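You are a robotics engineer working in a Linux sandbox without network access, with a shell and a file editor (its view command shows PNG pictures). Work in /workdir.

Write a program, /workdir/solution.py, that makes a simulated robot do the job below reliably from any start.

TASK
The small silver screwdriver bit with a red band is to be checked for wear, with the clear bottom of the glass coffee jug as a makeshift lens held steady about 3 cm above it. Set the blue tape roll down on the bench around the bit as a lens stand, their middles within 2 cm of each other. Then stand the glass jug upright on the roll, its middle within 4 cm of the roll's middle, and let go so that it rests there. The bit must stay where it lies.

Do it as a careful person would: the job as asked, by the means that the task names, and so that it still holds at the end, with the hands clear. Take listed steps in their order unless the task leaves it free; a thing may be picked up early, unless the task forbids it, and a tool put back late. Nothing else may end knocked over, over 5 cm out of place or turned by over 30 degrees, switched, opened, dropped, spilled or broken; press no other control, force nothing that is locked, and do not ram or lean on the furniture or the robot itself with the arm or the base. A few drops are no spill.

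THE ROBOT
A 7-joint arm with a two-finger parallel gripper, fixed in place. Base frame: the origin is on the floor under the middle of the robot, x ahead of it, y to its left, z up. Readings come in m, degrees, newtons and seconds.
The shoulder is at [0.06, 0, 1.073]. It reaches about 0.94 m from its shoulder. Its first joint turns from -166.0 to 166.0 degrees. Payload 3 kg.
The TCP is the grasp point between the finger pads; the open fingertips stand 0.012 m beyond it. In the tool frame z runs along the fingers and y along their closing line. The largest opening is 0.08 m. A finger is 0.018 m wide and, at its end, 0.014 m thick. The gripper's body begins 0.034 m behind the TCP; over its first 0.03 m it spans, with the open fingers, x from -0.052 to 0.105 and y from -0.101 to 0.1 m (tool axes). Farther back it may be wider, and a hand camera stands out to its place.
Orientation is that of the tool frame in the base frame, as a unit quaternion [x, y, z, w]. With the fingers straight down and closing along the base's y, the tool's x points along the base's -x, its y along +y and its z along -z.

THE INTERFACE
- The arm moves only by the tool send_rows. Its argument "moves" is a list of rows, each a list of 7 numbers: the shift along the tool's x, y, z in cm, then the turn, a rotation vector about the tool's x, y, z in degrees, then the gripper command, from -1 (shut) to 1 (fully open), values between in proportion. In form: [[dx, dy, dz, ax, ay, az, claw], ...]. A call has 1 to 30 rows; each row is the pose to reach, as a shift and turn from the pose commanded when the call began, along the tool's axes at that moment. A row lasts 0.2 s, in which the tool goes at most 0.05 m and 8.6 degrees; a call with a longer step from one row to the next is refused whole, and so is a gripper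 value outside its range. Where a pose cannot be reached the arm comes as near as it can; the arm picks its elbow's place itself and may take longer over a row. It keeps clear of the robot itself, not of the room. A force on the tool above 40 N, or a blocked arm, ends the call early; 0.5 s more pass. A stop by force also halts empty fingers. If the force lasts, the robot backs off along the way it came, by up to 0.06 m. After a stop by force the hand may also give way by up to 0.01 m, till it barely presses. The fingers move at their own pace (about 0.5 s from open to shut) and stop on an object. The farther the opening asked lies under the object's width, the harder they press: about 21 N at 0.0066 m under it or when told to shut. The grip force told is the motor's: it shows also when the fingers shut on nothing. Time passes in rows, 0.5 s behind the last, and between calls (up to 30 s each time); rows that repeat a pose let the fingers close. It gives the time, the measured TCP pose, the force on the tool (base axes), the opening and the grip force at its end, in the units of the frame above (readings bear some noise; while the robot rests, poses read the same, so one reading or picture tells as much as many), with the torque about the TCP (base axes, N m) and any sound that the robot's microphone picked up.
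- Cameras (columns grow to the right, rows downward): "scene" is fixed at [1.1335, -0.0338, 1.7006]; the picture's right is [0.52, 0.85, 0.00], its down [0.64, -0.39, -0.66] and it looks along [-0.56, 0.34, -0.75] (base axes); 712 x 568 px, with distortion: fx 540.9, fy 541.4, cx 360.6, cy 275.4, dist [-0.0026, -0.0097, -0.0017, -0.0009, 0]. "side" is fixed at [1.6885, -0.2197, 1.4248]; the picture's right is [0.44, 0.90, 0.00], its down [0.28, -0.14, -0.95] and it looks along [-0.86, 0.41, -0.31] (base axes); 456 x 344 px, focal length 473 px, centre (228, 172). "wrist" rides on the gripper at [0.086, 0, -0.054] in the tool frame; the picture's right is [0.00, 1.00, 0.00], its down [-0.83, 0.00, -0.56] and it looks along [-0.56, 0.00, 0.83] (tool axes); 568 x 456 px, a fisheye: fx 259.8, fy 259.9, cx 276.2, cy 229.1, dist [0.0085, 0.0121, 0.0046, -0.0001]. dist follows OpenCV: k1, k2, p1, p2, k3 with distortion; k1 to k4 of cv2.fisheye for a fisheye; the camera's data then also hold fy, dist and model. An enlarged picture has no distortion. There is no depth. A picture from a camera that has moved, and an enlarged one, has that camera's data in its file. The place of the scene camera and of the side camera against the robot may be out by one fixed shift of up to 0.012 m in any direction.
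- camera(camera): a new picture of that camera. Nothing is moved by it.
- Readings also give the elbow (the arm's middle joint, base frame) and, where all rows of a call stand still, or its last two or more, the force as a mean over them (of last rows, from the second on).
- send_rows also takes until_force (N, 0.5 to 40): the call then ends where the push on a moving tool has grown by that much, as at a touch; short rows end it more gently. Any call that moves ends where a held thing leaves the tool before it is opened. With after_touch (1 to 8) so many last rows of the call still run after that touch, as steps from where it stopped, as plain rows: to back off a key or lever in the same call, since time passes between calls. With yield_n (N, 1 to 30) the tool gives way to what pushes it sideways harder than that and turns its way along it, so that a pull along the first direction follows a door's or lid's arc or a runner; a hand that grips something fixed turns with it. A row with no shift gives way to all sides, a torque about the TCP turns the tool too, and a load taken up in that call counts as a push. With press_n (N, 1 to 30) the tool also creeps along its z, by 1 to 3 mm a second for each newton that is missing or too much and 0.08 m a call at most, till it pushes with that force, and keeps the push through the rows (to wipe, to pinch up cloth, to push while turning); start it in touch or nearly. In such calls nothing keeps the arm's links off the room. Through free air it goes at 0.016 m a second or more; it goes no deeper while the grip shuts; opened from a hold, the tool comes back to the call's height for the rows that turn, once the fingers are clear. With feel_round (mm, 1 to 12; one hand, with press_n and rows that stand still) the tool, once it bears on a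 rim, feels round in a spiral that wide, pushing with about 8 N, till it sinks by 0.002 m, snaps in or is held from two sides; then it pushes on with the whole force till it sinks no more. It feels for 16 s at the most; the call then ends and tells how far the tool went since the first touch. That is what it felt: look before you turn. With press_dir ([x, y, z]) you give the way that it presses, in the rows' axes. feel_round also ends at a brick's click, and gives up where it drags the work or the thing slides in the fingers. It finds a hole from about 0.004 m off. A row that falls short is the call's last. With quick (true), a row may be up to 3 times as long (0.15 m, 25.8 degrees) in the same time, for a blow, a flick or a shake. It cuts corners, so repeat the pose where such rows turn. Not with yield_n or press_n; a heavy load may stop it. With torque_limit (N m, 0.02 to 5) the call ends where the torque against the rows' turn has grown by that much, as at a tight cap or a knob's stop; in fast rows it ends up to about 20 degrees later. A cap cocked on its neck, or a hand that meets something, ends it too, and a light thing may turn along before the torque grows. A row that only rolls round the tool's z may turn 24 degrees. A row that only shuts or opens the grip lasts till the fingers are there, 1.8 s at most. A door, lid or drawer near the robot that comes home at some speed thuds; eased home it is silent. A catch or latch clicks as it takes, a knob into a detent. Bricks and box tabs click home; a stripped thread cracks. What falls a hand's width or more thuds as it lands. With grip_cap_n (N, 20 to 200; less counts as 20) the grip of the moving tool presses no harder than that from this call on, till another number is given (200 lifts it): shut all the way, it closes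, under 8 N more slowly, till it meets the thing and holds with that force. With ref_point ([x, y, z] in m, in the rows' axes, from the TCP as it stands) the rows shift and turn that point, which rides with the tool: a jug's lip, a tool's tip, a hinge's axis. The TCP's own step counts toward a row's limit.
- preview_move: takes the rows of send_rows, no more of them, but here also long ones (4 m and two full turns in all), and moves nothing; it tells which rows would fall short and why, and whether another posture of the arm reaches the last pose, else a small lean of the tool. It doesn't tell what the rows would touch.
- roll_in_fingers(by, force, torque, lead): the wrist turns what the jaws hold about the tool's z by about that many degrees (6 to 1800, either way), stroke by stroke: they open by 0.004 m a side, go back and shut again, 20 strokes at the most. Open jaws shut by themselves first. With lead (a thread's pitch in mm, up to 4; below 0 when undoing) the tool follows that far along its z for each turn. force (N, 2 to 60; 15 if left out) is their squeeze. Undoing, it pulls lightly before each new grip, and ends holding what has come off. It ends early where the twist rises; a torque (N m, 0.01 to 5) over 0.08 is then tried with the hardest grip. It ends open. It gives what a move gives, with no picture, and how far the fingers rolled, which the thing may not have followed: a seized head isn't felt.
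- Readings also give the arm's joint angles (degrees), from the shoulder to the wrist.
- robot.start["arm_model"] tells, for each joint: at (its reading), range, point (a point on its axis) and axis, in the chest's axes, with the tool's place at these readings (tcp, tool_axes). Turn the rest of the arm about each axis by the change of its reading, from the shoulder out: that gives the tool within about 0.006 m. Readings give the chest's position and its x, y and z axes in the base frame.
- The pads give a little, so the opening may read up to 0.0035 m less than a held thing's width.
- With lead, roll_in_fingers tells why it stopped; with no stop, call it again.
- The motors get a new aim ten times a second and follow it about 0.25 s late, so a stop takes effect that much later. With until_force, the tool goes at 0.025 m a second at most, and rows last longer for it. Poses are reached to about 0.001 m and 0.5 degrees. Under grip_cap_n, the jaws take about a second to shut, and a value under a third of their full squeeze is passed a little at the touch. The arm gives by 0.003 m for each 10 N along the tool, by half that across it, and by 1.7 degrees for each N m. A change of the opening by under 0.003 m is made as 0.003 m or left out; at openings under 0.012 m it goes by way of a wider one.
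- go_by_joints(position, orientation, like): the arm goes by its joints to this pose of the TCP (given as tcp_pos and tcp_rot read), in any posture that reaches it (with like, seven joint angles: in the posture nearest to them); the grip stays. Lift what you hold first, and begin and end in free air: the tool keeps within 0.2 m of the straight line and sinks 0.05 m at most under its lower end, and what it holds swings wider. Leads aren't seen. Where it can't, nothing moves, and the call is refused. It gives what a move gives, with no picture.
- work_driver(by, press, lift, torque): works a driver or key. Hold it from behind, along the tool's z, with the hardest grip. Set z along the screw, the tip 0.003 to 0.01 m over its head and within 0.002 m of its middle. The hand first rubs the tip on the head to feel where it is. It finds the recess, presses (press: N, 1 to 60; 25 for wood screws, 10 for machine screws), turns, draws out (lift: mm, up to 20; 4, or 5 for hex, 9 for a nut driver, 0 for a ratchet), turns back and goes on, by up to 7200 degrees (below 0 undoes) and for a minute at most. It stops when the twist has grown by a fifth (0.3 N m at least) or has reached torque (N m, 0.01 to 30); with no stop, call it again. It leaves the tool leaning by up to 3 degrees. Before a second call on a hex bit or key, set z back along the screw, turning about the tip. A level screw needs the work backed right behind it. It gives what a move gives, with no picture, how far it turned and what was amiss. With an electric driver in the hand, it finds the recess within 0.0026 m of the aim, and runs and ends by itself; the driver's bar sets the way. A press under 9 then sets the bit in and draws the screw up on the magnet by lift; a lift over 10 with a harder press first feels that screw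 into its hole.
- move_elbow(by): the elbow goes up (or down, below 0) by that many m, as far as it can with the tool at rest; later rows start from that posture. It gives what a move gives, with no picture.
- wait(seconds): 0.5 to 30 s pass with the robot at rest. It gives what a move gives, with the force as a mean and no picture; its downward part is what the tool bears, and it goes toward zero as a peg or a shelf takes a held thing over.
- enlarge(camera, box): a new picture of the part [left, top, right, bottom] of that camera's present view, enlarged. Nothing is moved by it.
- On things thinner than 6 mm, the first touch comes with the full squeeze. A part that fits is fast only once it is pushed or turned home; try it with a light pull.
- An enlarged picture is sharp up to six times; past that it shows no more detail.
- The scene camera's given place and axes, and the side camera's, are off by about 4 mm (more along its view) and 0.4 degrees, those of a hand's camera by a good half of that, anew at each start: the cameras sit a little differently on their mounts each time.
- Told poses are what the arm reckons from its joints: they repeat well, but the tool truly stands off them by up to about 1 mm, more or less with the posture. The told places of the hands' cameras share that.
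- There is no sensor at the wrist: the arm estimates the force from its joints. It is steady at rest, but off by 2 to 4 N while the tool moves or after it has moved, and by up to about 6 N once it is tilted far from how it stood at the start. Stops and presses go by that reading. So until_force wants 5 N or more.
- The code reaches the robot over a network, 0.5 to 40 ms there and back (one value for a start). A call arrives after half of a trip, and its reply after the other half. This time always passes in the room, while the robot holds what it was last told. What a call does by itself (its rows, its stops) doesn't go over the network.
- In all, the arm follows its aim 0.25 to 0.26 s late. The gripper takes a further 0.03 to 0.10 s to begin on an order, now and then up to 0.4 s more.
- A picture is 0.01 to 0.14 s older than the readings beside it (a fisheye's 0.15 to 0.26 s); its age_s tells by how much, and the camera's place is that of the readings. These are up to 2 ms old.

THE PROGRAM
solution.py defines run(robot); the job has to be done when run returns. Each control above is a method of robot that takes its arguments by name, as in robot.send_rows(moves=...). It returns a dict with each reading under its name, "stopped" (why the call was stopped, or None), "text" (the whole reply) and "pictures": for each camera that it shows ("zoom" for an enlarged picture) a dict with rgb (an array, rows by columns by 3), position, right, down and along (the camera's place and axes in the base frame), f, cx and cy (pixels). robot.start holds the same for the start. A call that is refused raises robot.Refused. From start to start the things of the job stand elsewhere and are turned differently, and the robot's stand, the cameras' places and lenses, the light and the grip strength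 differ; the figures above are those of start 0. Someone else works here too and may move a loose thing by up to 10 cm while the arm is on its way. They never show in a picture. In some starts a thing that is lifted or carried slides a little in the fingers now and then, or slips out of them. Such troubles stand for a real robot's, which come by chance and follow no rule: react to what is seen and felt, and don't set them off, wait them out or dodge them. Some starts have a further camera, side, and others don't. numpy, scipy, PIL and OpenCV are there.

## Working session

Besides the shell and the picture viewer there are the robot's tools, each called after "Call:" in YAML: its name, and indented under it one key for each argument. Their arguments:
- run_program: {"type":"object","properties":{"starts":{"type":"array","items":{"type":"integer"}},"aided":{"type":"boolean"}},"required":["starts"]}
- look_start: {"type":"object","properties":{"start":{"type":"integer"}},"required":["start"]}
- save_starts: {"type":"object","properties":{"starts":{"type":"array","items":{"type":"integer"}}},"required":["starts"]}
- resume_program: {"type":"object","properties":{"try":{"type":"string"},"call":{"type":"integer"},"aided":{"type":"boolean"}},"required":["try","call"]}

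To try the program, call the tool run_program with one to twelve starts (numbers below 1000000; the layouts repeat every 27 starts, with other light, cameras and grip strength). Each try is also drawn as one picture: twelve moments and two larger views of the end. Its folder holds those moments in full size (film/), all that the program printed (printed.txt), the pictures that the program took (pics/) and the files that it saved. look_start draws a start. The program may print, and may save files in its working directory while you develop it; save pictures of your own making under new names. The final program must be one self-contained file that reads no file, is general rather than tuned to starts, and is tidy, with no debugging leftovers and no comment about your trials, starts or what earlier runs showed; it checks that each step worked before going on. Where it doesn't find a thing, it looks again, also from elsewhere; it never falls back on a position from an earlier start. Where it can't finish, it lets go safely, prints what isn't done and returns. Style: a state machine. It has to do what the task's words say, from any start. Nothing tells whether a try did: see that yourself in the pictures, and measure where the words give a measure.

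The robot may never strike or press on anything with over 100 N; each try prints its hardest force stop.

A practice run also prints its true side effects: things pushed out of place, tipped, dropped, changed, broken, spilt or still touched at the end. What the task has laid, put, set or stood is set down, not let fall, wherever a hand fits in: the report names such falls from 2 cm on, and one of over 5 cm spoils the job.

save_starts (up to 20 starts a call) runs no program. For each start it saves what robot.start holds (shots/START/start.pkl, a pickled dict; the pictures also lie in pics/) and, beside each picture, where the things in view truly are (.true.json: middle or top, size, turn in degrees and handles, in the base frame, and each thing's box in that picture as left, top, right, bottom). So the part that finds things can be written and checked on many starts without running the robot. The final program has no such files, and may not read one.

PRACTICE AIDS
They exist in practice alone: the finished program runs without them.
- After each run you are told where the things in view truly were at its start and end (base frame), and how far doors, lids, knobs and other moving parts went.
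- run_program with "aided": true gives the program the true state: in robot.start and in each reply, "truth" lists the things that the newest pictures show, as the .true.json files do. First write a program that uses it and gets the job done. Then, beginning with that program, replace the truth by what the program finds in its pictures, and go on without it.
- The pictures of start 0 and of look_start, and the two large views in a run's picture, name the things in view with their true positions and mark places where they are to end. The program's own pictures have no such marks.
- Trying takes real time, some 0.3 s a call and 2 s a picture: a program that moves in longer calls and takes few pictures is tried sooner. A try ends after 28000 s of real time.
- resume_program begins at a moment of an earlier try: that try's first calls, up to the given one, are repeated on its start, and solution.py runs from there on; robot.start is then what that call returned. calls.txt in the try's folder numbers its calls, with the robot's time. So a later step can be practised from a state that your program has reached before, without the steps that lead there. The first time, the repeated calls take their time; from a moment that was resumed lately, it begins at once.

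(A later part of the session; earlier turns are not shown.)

View /workdir/tmp/sheet0.png

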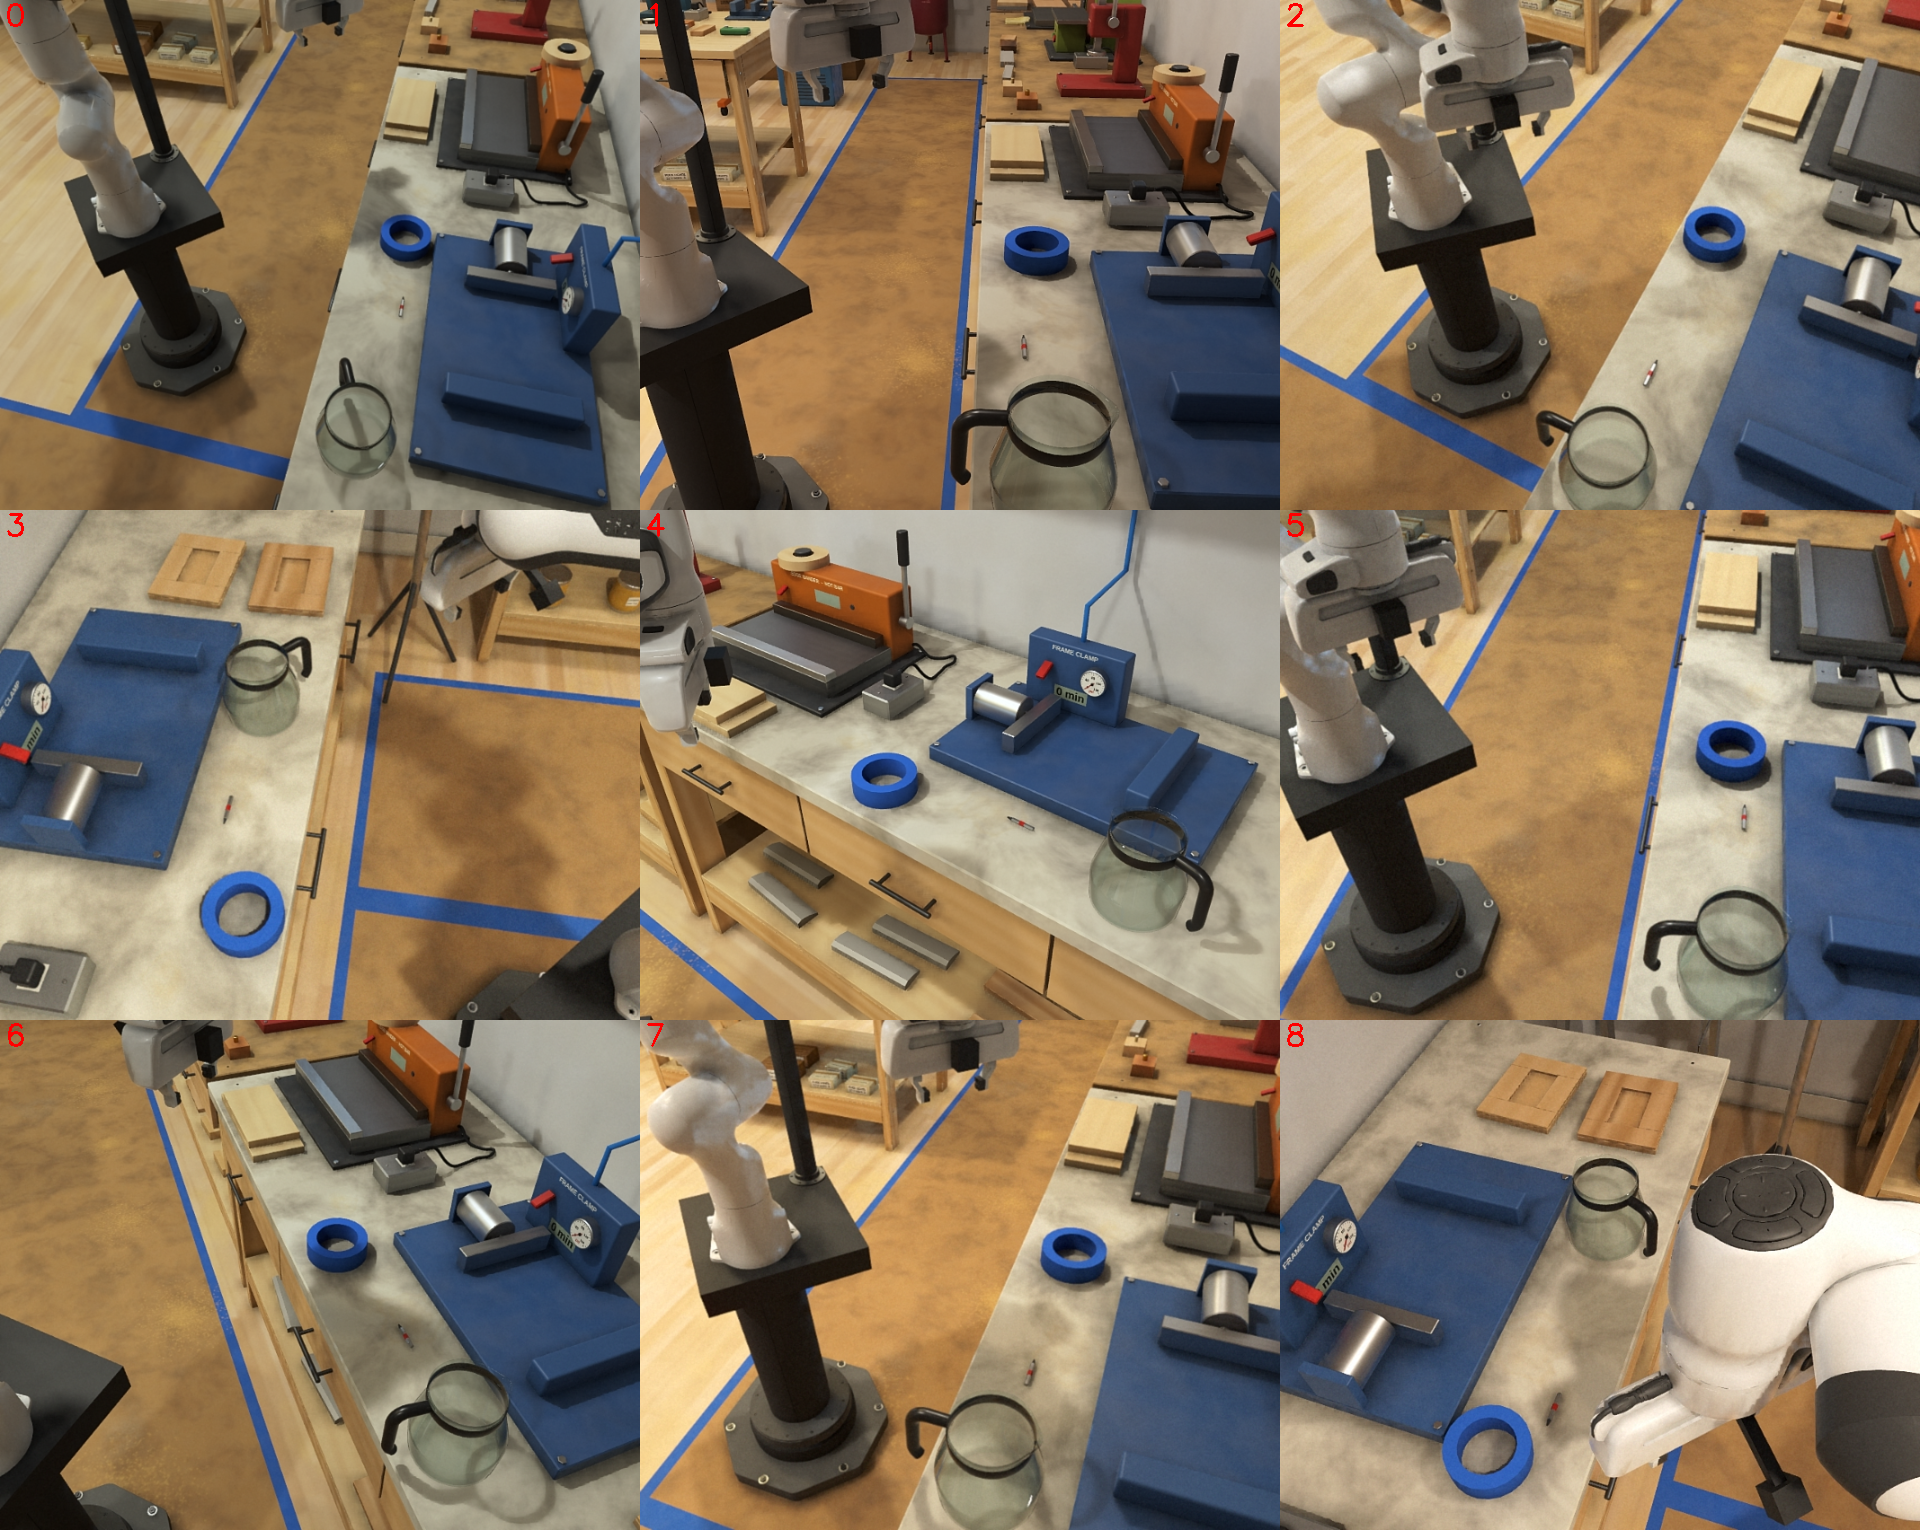

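View /workdir/tmp/sheet9.png

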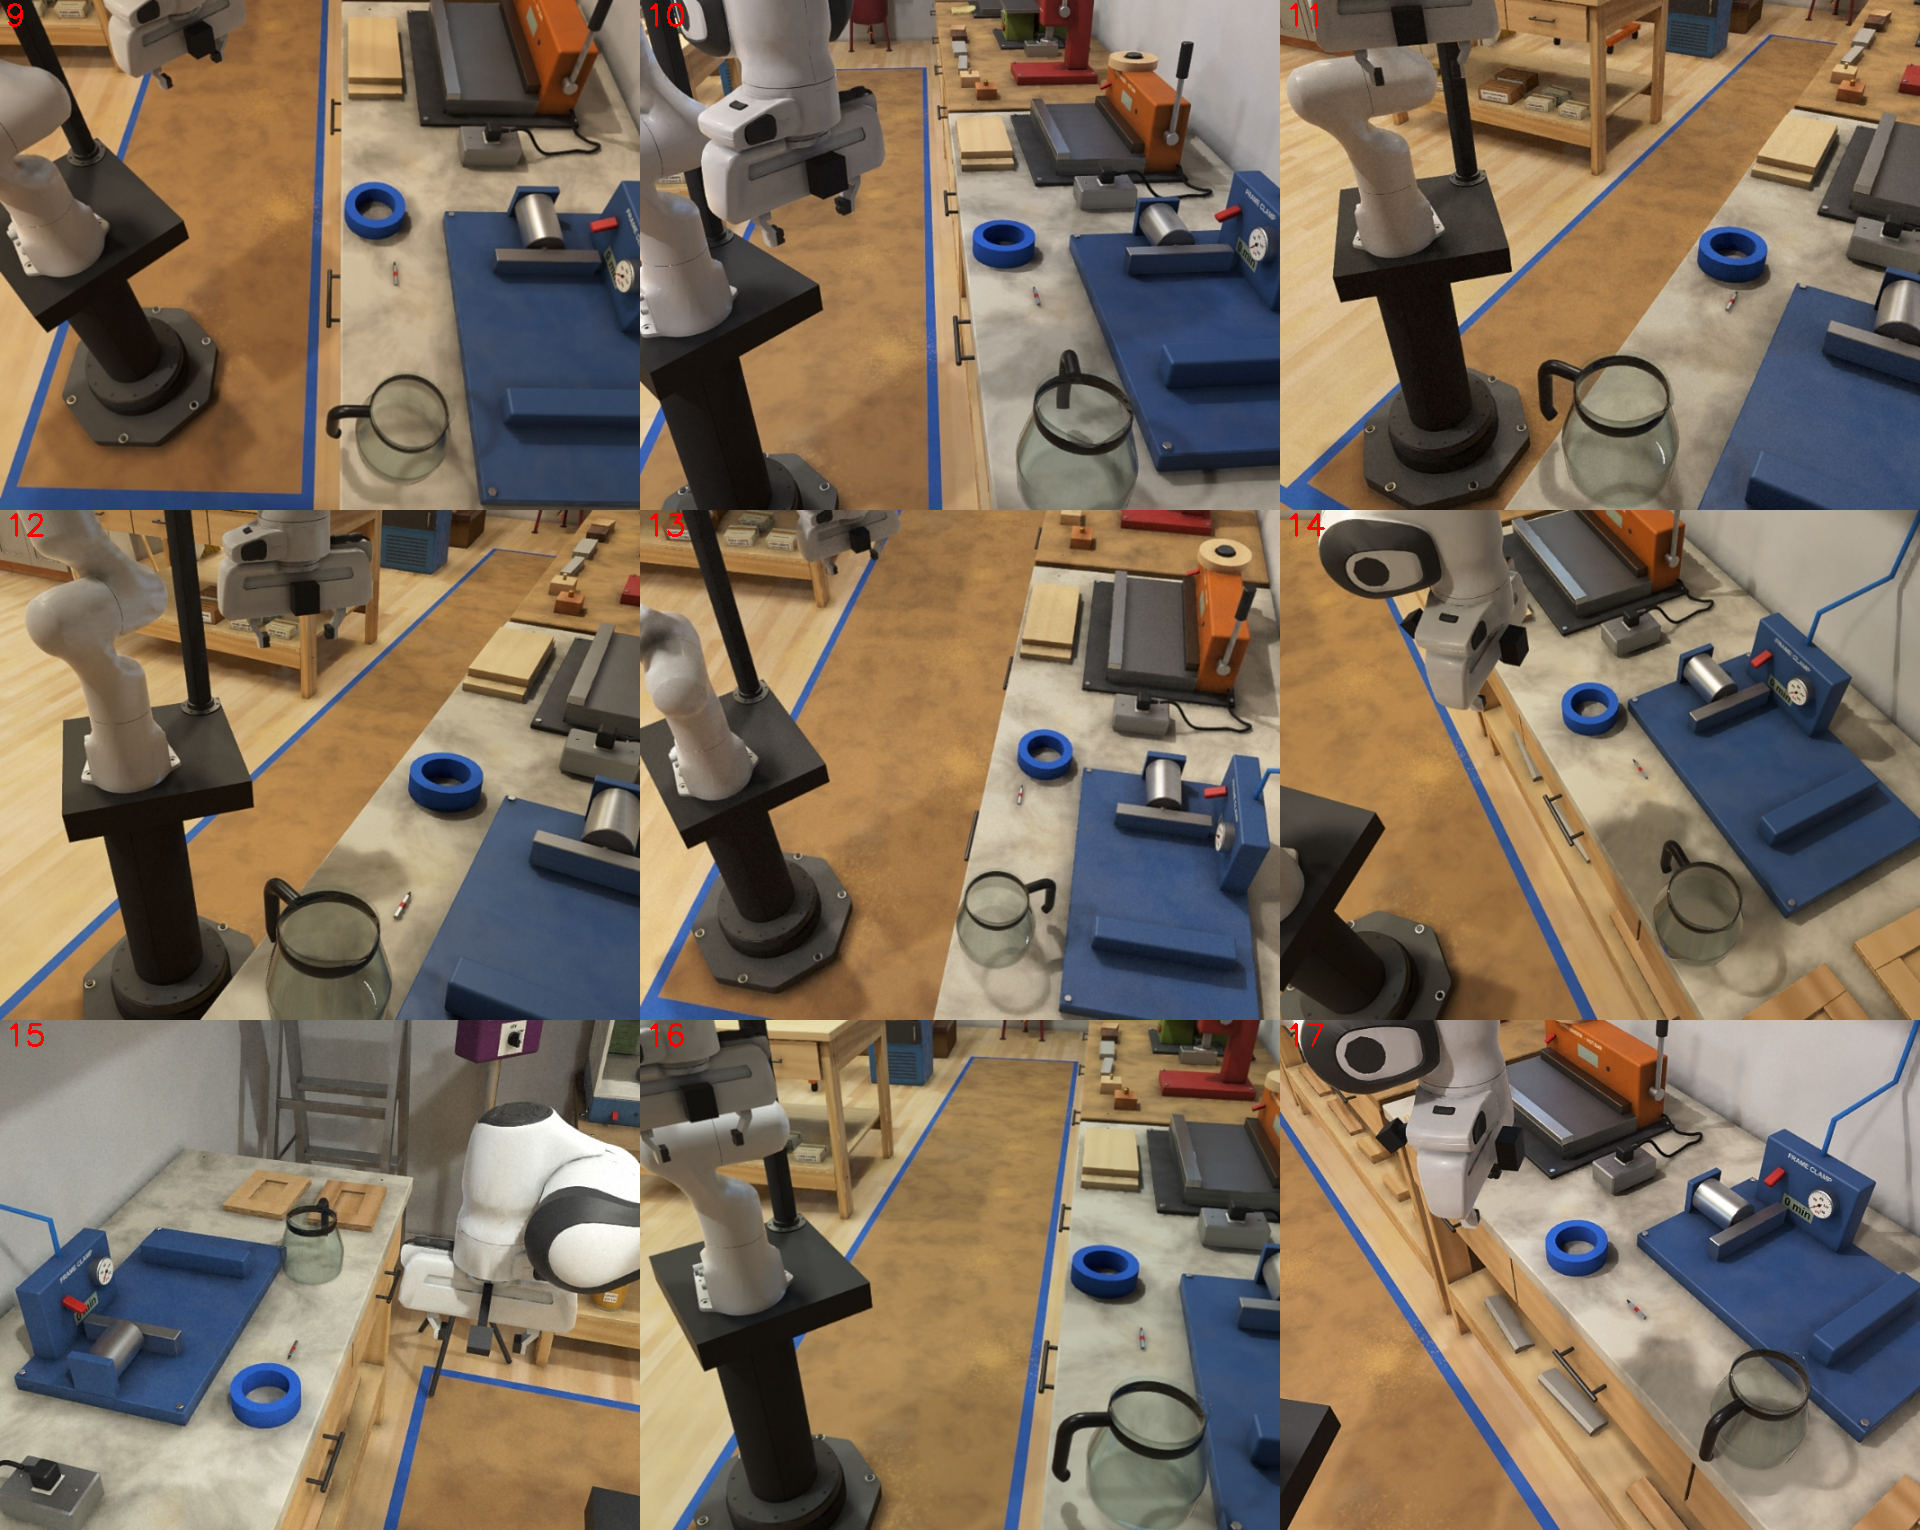

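View /workdir/tmp/sheet18.png

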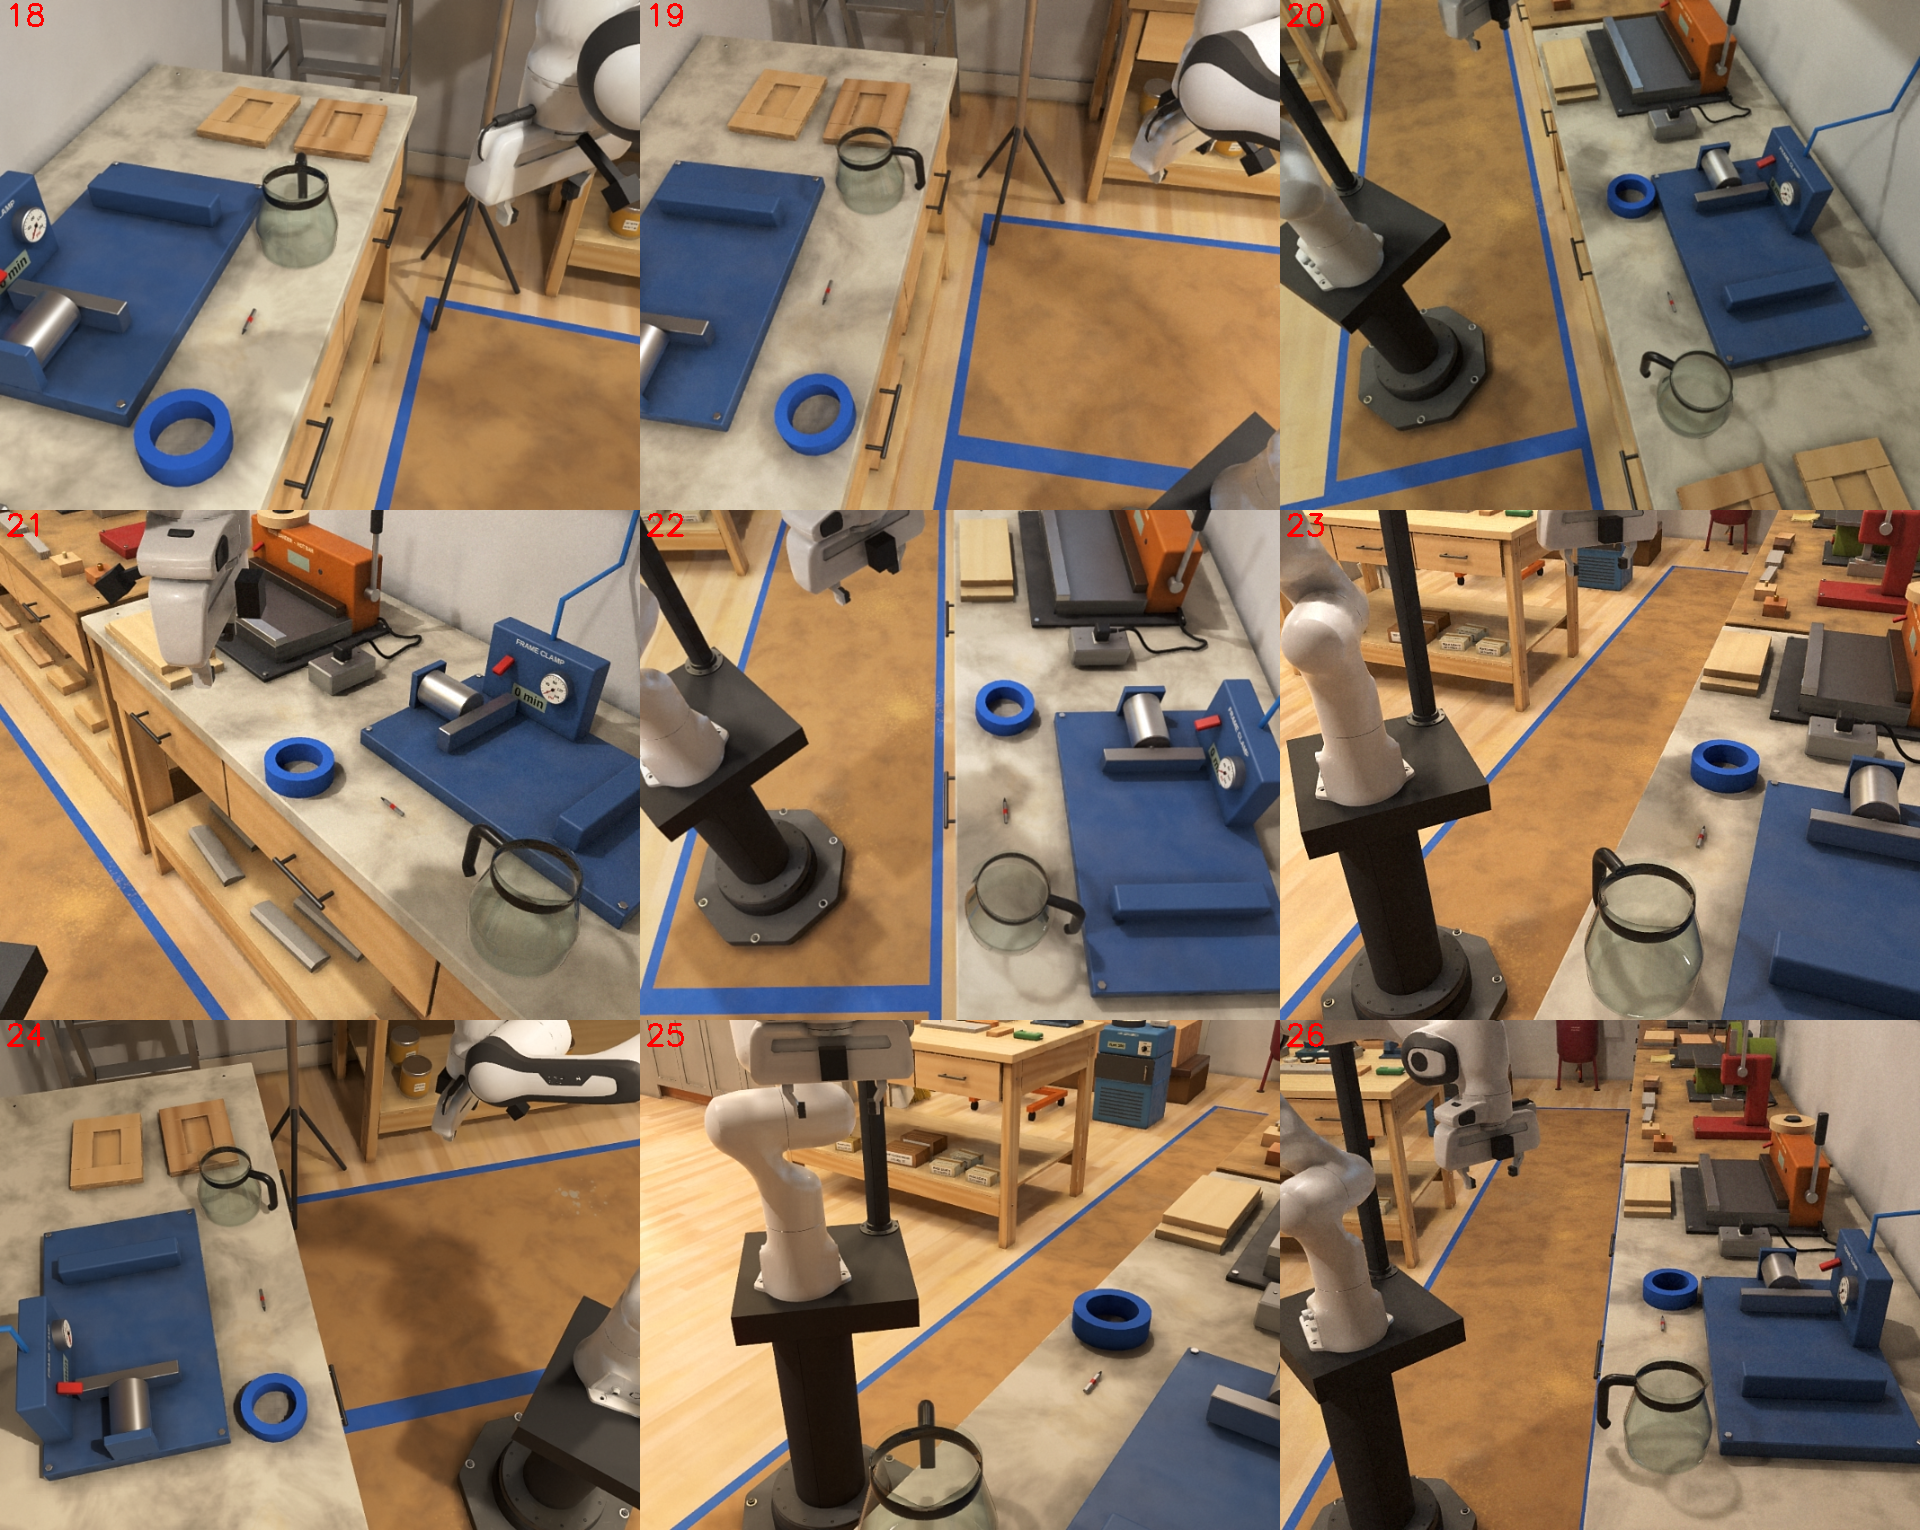

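```bash
cd /workdir; cat > tmp/crop.py <<'E'
import pickle, numpy as np, cv2, json
ims=[]
for s,c in [(1,'scene'),(11,'scene'),(16,'scene'),(23,'scene'),(26,'scene'),(4,'scene'),(1,'side'),(2,'side'),(7,'side'),(9,'side'),(11,'side'),(17,'side')]:
    d=pickle.load(open(f'shots/{s}/start.pkl','rb'))
    th={t['name']:t for t in json.load(open(f'shots/{s}/pics/000_{c}.true.json'))['things']}
    if 'coffee jug' not in th: ims.append(np.zeros((480,480,3),np.uint8)); continue
    b=th['coffee jug']['box']; cx,cy=(b[0]+b[2])/2,(b[1]+b[3])/2; r=max(b[2]-b[0],b[3]-b[1])*0.6
    k=240/r
    M=np.array([[k,0,240-k*cx],[0,k,240-k*cy]])
    ims.append(cv2.warpAffine(d['pictures'][c]['rgb'][:,:,::-1],M,(480,480),flags=cv2.INTER_CUBIC))
cv2.imwrite('tmp/crop.png',np.vstack([np.hstack(ims[i:i+4]) for i in (0,4,8)]))
E
python3 tmp/crop.py
```

```text
(no output)
```

View /workdir/tmp/crop.png

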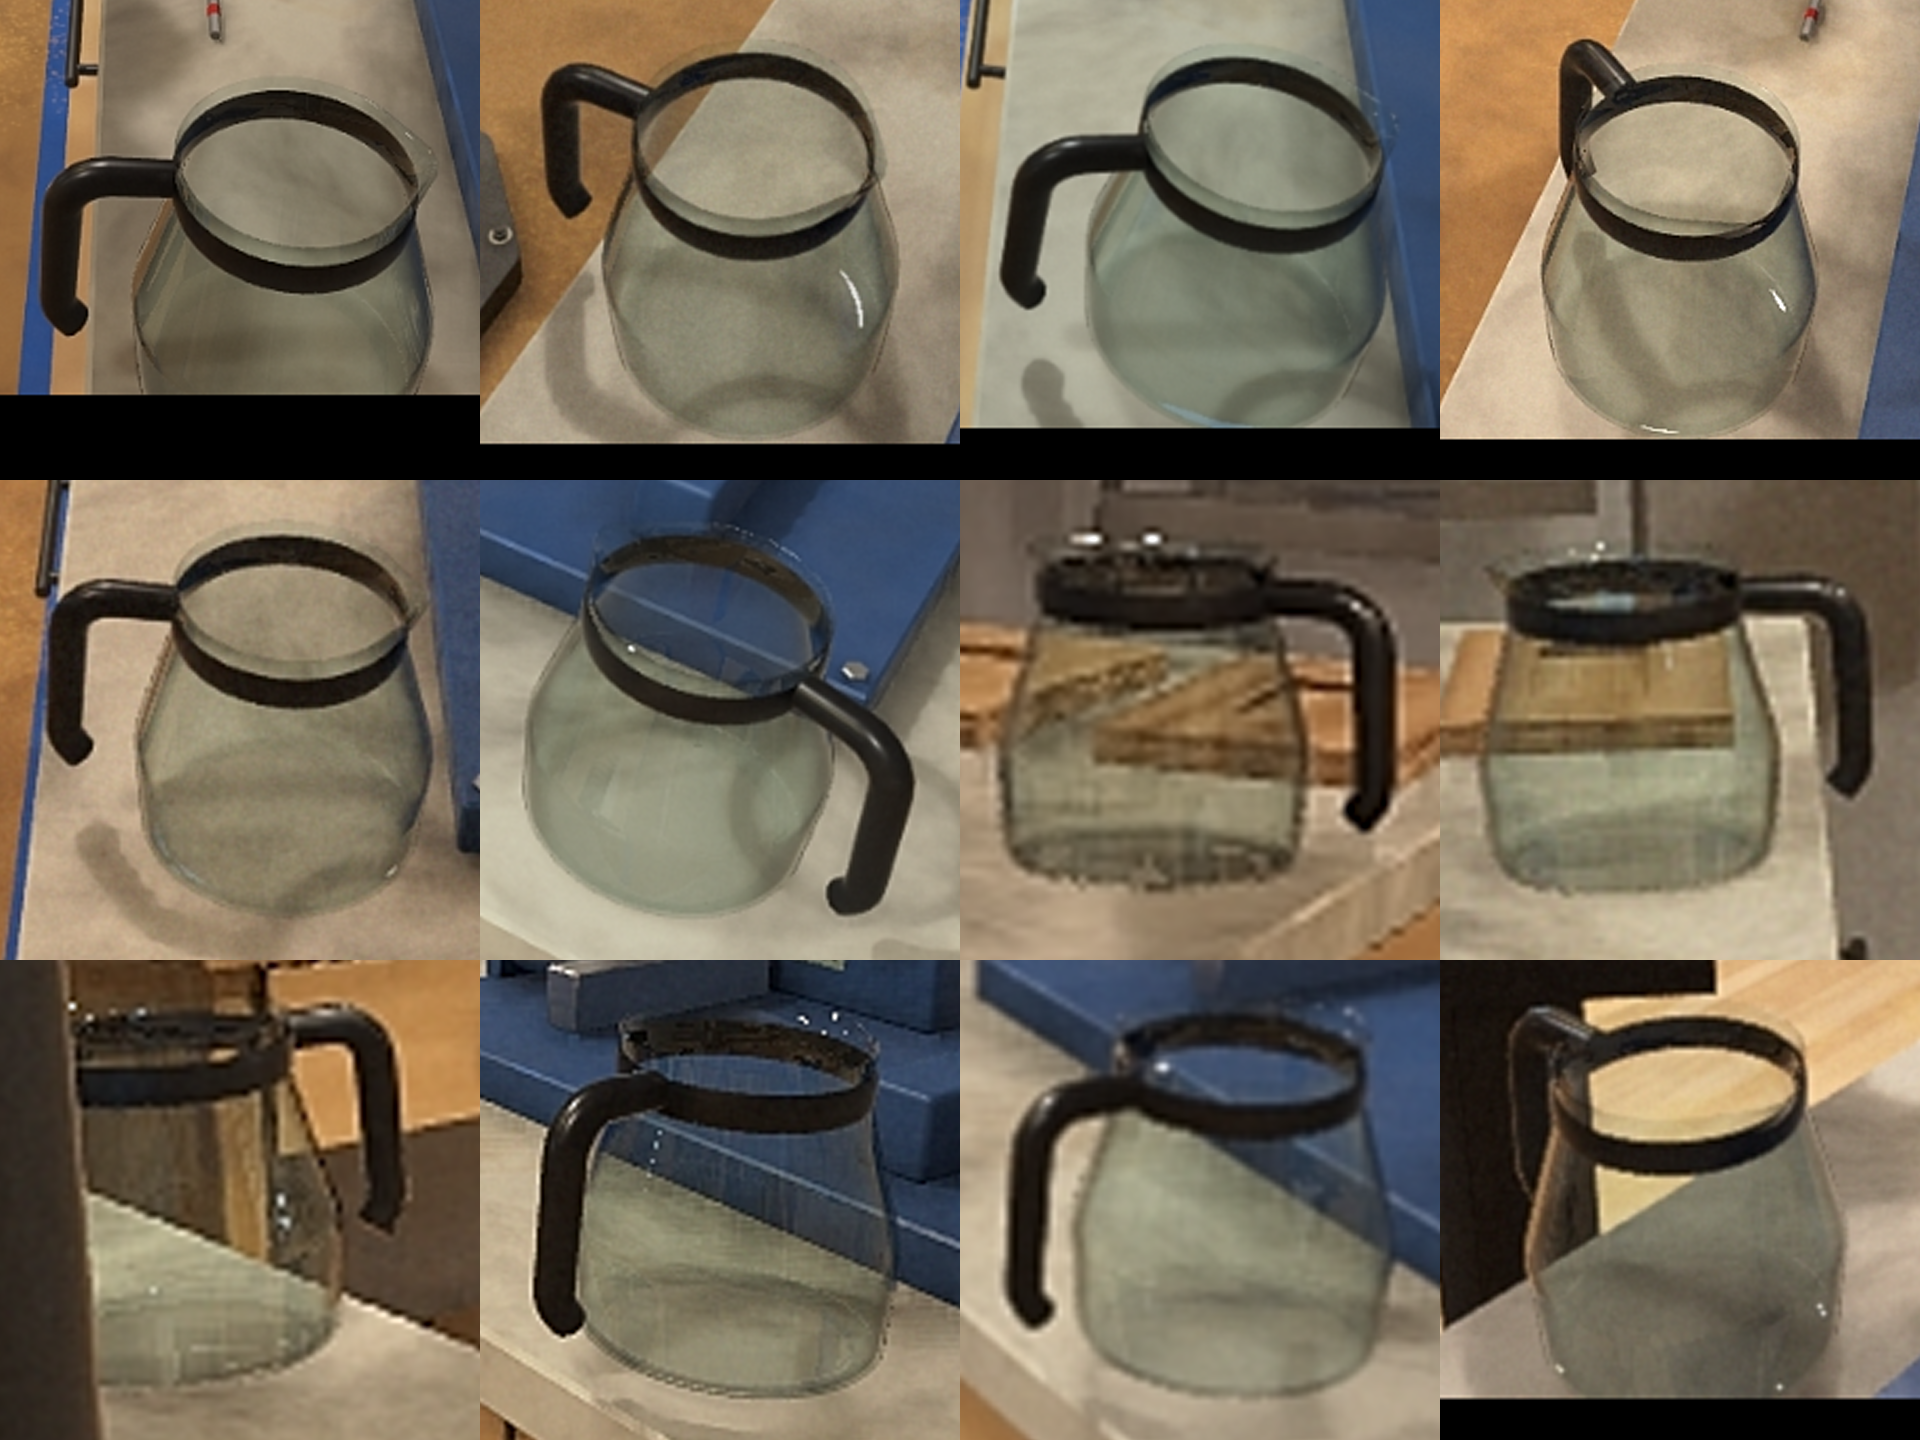

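```bash
cd /workdir; cat > tmp/geo.py <<'E'
import numpy as np, cv2, pickle, json
class Cam:
    def __init__(s,p):
        s.rgb=p['rgb']; s.o=np.array(p['position'],float)
        s.R=np.array([p['right'],p['down'],p['along']],float)
        s.f=np.array([p['f'],p.get('fy',p['f'])]); s.c=np.array([p['cx'],p['cy']])
        s.model=p.get('model'); s.k=np.array(p.get('dist',[0]*5),float)
    def project(s,P):
        q=(np.asarray(P)-s.o)@s.R.T
        if s.model=='fisheye':
            r=np.hypot(q[...,0],q[...,1])+1e-12; t=np.arctan2(r,q[...,2]); t2=t*t; k=s.k
            d=t*(1+t2*(k[0]+t2*(k[1]+t2*(k[2]+t2*k[3]))))
            xy=q[...,:2]*(d/r)[...,None]
        else:
            xy=q[...,:2]/np.maximum(q[...,2:],1e-3); x,y=xy[...,0],xy[...,1]; r2=np.minimum(x*x+y*y,2); k=s.k
            g=1+r2*(k[0]+r2*(k[1]+r2*k[4]))
            xy=np.stack([x*g+2*k[2]*x*y+k[3]*(r2+2*x*x),y*g+k[2]*(r2+2*y*y)+2*k[3]*x*y],-1)
        return xy*s.f+s.c
def truth(s):
    th={}
    for c in ['scene','wrist','side']:
        for t in json.load(open(f'shots/{s}/pics/000_{c}.true.json'))['things']: th[t['name']]=t
    return th
E
cat > tmp/ortho.py <<'E'
import sys; sys.path.insert(0,'tmp')
from geo import *
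ims=[]
for s in (0,3,4,20):
    d=pickle.load(open(f'shots/{s}/start.pkl','rb')); th=truth(s)
    c=Cam(d['pictures']['scene']); top=np.array(th['gluing bench top']['top']); a=np.radians(th['gluing bench top']['yaw'])
    u=np.array([np.cos(a),np.sin(a),0]); v=np.array([-np.sin(a),np.cos(a),0])
    U,V=np.meshgrid(np.arange(-450,450)*.001,np.arange(500,-150,-1)*.001)
    px=c.project(top+U[...,None]*u+V[...,None]*v).astype(np.float32)
    im=cv2.remap(c.rgb[:,:,::-1],px[...,0],px[...,1],cv2.INTER_CUBIC)
    for k in range(-10,50,5): cv2.line(im,(0,500-k*10),(900,500-k*10),(0,255,255) if k else (0,0,255),1); cv2.putText(im,str(k),(0,498-k*10),0,.5,(0,0,255))
    for n in ('driver bit',"painter's tape roll",'coffee jug'):
        p=np.array(th[n]['centre'])-top
        cv2.circle(im,(int(450+p@u*1000),int(500-p@v*1000)),56 if n!='coffee jug' else 3,(0,255,0),1)
    ims.append(im)
cv2.imwrite('tmp/ortho.png',np.vstack([np.hstack(ims[:2]),np.hstack(ims[2:])]))
for s in range(27):
    th=truth(s); top=np.array(th['gluing bench top']['top']); a=np.radians(th['gluing bench top']['yaw'])
    u=np.array([np.cos(a),np.sin(a),0]); v=np.array([-np.sin(a),np.cos(a),0])
    j=th['coffee jug']; y=np.radians(j['yaw']); ax=np.array(j['centre'])-0.0225*np.array([np.cos(y),np.sin(y),0])
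    b=np.array(th['driver bit']['centre']); r=np.array(th["painter's tape roll"]['centre'])
    f=lambda p:'(%6.3f %6.3f)'%((p-top)@u,(p-top)@v)
    sh=np.array([0.06,0,0]); D=lambda p:np.hypot(*(p-sh)[:2])
    print(s,'roll',f(r),'bit',f(b),'jug',f(ax),'hyaw(bench)',(j['yaw']-np.degrees(a)+180)%360-180,'dist roll %.3f bit %.3f jug %.3f'%(D(r),D(b),D(ax)),'handle vs reach %.0f'%((j['yaw']-np.degrees(np.arctan2(ax[1],ax[0]-.06))+180)%360-180),'bit-jug %.3f bit-roll %.3f'%(np.hypot(*(b-ax)[:2]),np.hypot(*(b-r)[:2])))
E
python3 tmp/ortho.py
```

```text
0 roll (-0.198  0.038) bit (-0.017  0.055) jug ( 0.268  0.015) hyaw(bench) -156.0 dist roll 0.736 bit 0.781 jug 0.868 handle vs reach 149 bit-jug 0.288 bit-roll 0.182
1 roll (-0.235  0.013) bit ( 0.018 -0.017) jug ( 0.272  0.001) hyaw(bench) -90.0 dist roll 0.660 bit 0.677 jug 0.819 handle vs reach -142 bit-jug 0.254 bit-roll 0.255
2 roll (-0.211 -0.016) bit ( 0.104 -0.011) jug ( 0.276  0.001) hyaw(bench) -90.0 dist roll 0.638 bit 0.678 jug 0.764 handle vs reach -148 bit-jug 0.172 bit-roll 0.315
3 roll (-0.272 -0.026) bit (-0.103  0.040) jug ( 0.098  0.026) hyaw(bench) -44.0 dist roll 0.623 bit 0.699 jug 0.748 handle vs reach -108 bit-jug 0.201 bit-roll 0.182
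4 roll (-0.227 -0.006) bit ( 0.016  0.052) jug ( 0.222  0.011) hyaw(bench) -16.0 dist roll 0.693 bit 0.775 jug 0.814 handle vs reach -77 bit-jug 0.211 bit-roll 0.250
5 roll (-0.187  0.018) bit (-0.055  0.048) jug ( 0.210  0.037) hyaw(bench) -82.0 dist roll 0.716 bit 0.756 jug 0.831 handle vs reach -144 bit-jug 0.265 bit-roll 0.135
6 roll (-0.236 -0.001) bit (-0.005  0.029) jug ( 0.187  0.006) hyaw(bench) -97.0 dist roll 0.655 bit 0.688 jug 0.726 handle vs reach -161 bit-jug 0.194 bit-roll 0.233
7 roll (-0.258  0.012) bit ( 0.011  0.004) jug ( 0.199  0.001) hyaw(bench) -90.0 dist roll 0.660 bit 0.694 jug 0.777 handle vs reach -147 bit-jug 0.188 bit-roll 0.270
8 roll (-0.216  0.043) bit (-0.125 -0.012) jug ( 0.194  0.018) hyaw(bench) -116.0 dist roll 0.696 bit 0.636 jug 0.739 handle vs reach 180 bit-jug 0.321 bit-roll 0.106
9 roll (-0.228 -0.023) bit (-0.093  0.009) jug ( 0.195  0.001) hyaw(bench) -90.0 dist roll 0.624 bit 0.671 jug 0.775 handle vs reach -147 bit-jug 0.288 bit-roll 0.140
10 roll (-0.216 -0.015) bit (-0.068  0.023) jug ( 0.293  0.005) hyaw(bench) 177.0 dist roll 0.583 bit 0.640 jug 0.796 handle vs reach 128 bit-jug 0.362 bit-roll 0.152
11 roll (-0.261 -0.012) bit (-0.158  0.023) jug ( 0.176  0.001) hyaw(bench) -90.0 dist roll 0.691 bit 0.722 jug 0.783 handle vs reach -153 bit-jug 0.335 bit-roll 0.109
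12 roll (-0.228  0.010) bit ( 0.038  0.045) jug ( 0.210  0.031) hyaw(bench) -113.0 dist roll 0.609 bit 0.678 jug 0.739 handle vs reach -171 bit-jug 0.173 bit-roll 0.268
13 roll (-0.250  0.023) bit (-0.142 -0.012) jug ( 0.169 -0.015) hyaw(bench) 122.0 dist roll 0.725 bit 0.687 jug 0.766 handle vs reach 59 bit-jug 0.311 bit-roll 0.113
14 roll (-0.242  0.033) bit (-0.073  0.052) jug ( 0.225 -0.027) hyaw(bench) 177.0 dist roll 0.680 bit 0.716 jug 0.768 handle vs reach 123 bit-jug 0.309 bit-roll 0.170
15 roll (-0.135  0.003) bit ( 0.001  0.002) jug ( 0.252  0.043) hyaw(bench) 0.0 dist roll 0.743 bit 0.759 jug 0.885 handle vs reach -62 bit-jug 0.255 bit-roll 0.136
16 roll (-0.221 -0.020) bit (-0.064  0.038) jug ( 0.212  0.025) hyaw(bench) -77.0 dist roll 0.677 bit 0.753 jug 0.846 handle vs reach -136 bit-jug 0.276 bit-roll 0.167
17 roll (-0.264  0.004) bit (-0.092  0.007) jug ( 0.177  0.002) hyaw(bench) -90.0 dist roll 0.702 bit 0.717 jug 0.808 handle vs reach -150 bit-jug 0.269 bit-roll 0.172
18 roll (-0.221  0.028) bit (-0.008  0.028) jug ( 0.170  0.012) hyaw(bench) 12.0 dist roll 0.682 bit 0.686 jug 0.724 handle vs reach -54 bit-jug 0.180 bit-roll 0.212
19 roll (-0.179 -0.019) bit ( 0.042  0.031) jug ( 0.278  0.011) hyaw(bench) -89.0 dist roll 0.679 bit 0.761 jug 0.843 handle vs reach -146 bit-jug 0.237 bit-roll 0.227
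20 roll (-0.174  0.042) bit ( 0.120  0.054) jug ( 0.326  0.027) hyaw(bench) -132.0 dist roll 0.692 bit 0.783 jug 0.873 handle vs reach 177 bit-jug 0.209 bit-roll 0.294
21 roll (-0.215 -0.027) bit (-0.062  0.037) jug ( 0.206 -0.004) hyaw(bench) 174.0 dist roll 0.672 bit 0.744 jug 0.793 handle vs reach 113 bit-jug 0.271 bit-roll 0.166
22 roll (-0.241  0.011) bit (-0.019  0.001) jug ( 0.160 -0.008) hyaw(bench) 70.0 dist roll 0.658 bit 0.681 jug 0.748 handle vs reach 11 bit-jug 0.179 bit-roll 0.222
23 roll (-0.259  0.031) bit (-0.074  0.027) jug ( 0.187  0.011) hyaw(bench) -131.0 dist roll 0.684 bit 0.683 jug 0.753 handle vs reach 168 bit-jug 0.261 bit-roll 0.185
24 roll (-0.180  0.023) bit ( 0.051  0.006) jug ( 0.294  0.030) hyaw(bench) -122.0 dist roll 0.670 bit 0.692 jug 0.826 handle vs reach -177 bit-jug 0.244 bit-roll 0.231
25 roll (-0.243 -0.016) bit (-0.107  0.018) jug ( 0.229  0.002) hyaw(bench) -143.0 dist roll 0.632 bit 0.676 jug 0.794 handle vs reach 162 bit-jug 0.337 bit-roll 0.140
26 roll (-0.181  0.040) bit (-0.070  0.023) jug ( 0.264  0.027) hyaw(bench) -95.0 dist roll 0.687 bit 0.680 jug 0.807 handle vs reach -152 bit-jug 0.334 bit-roll 0.112
```

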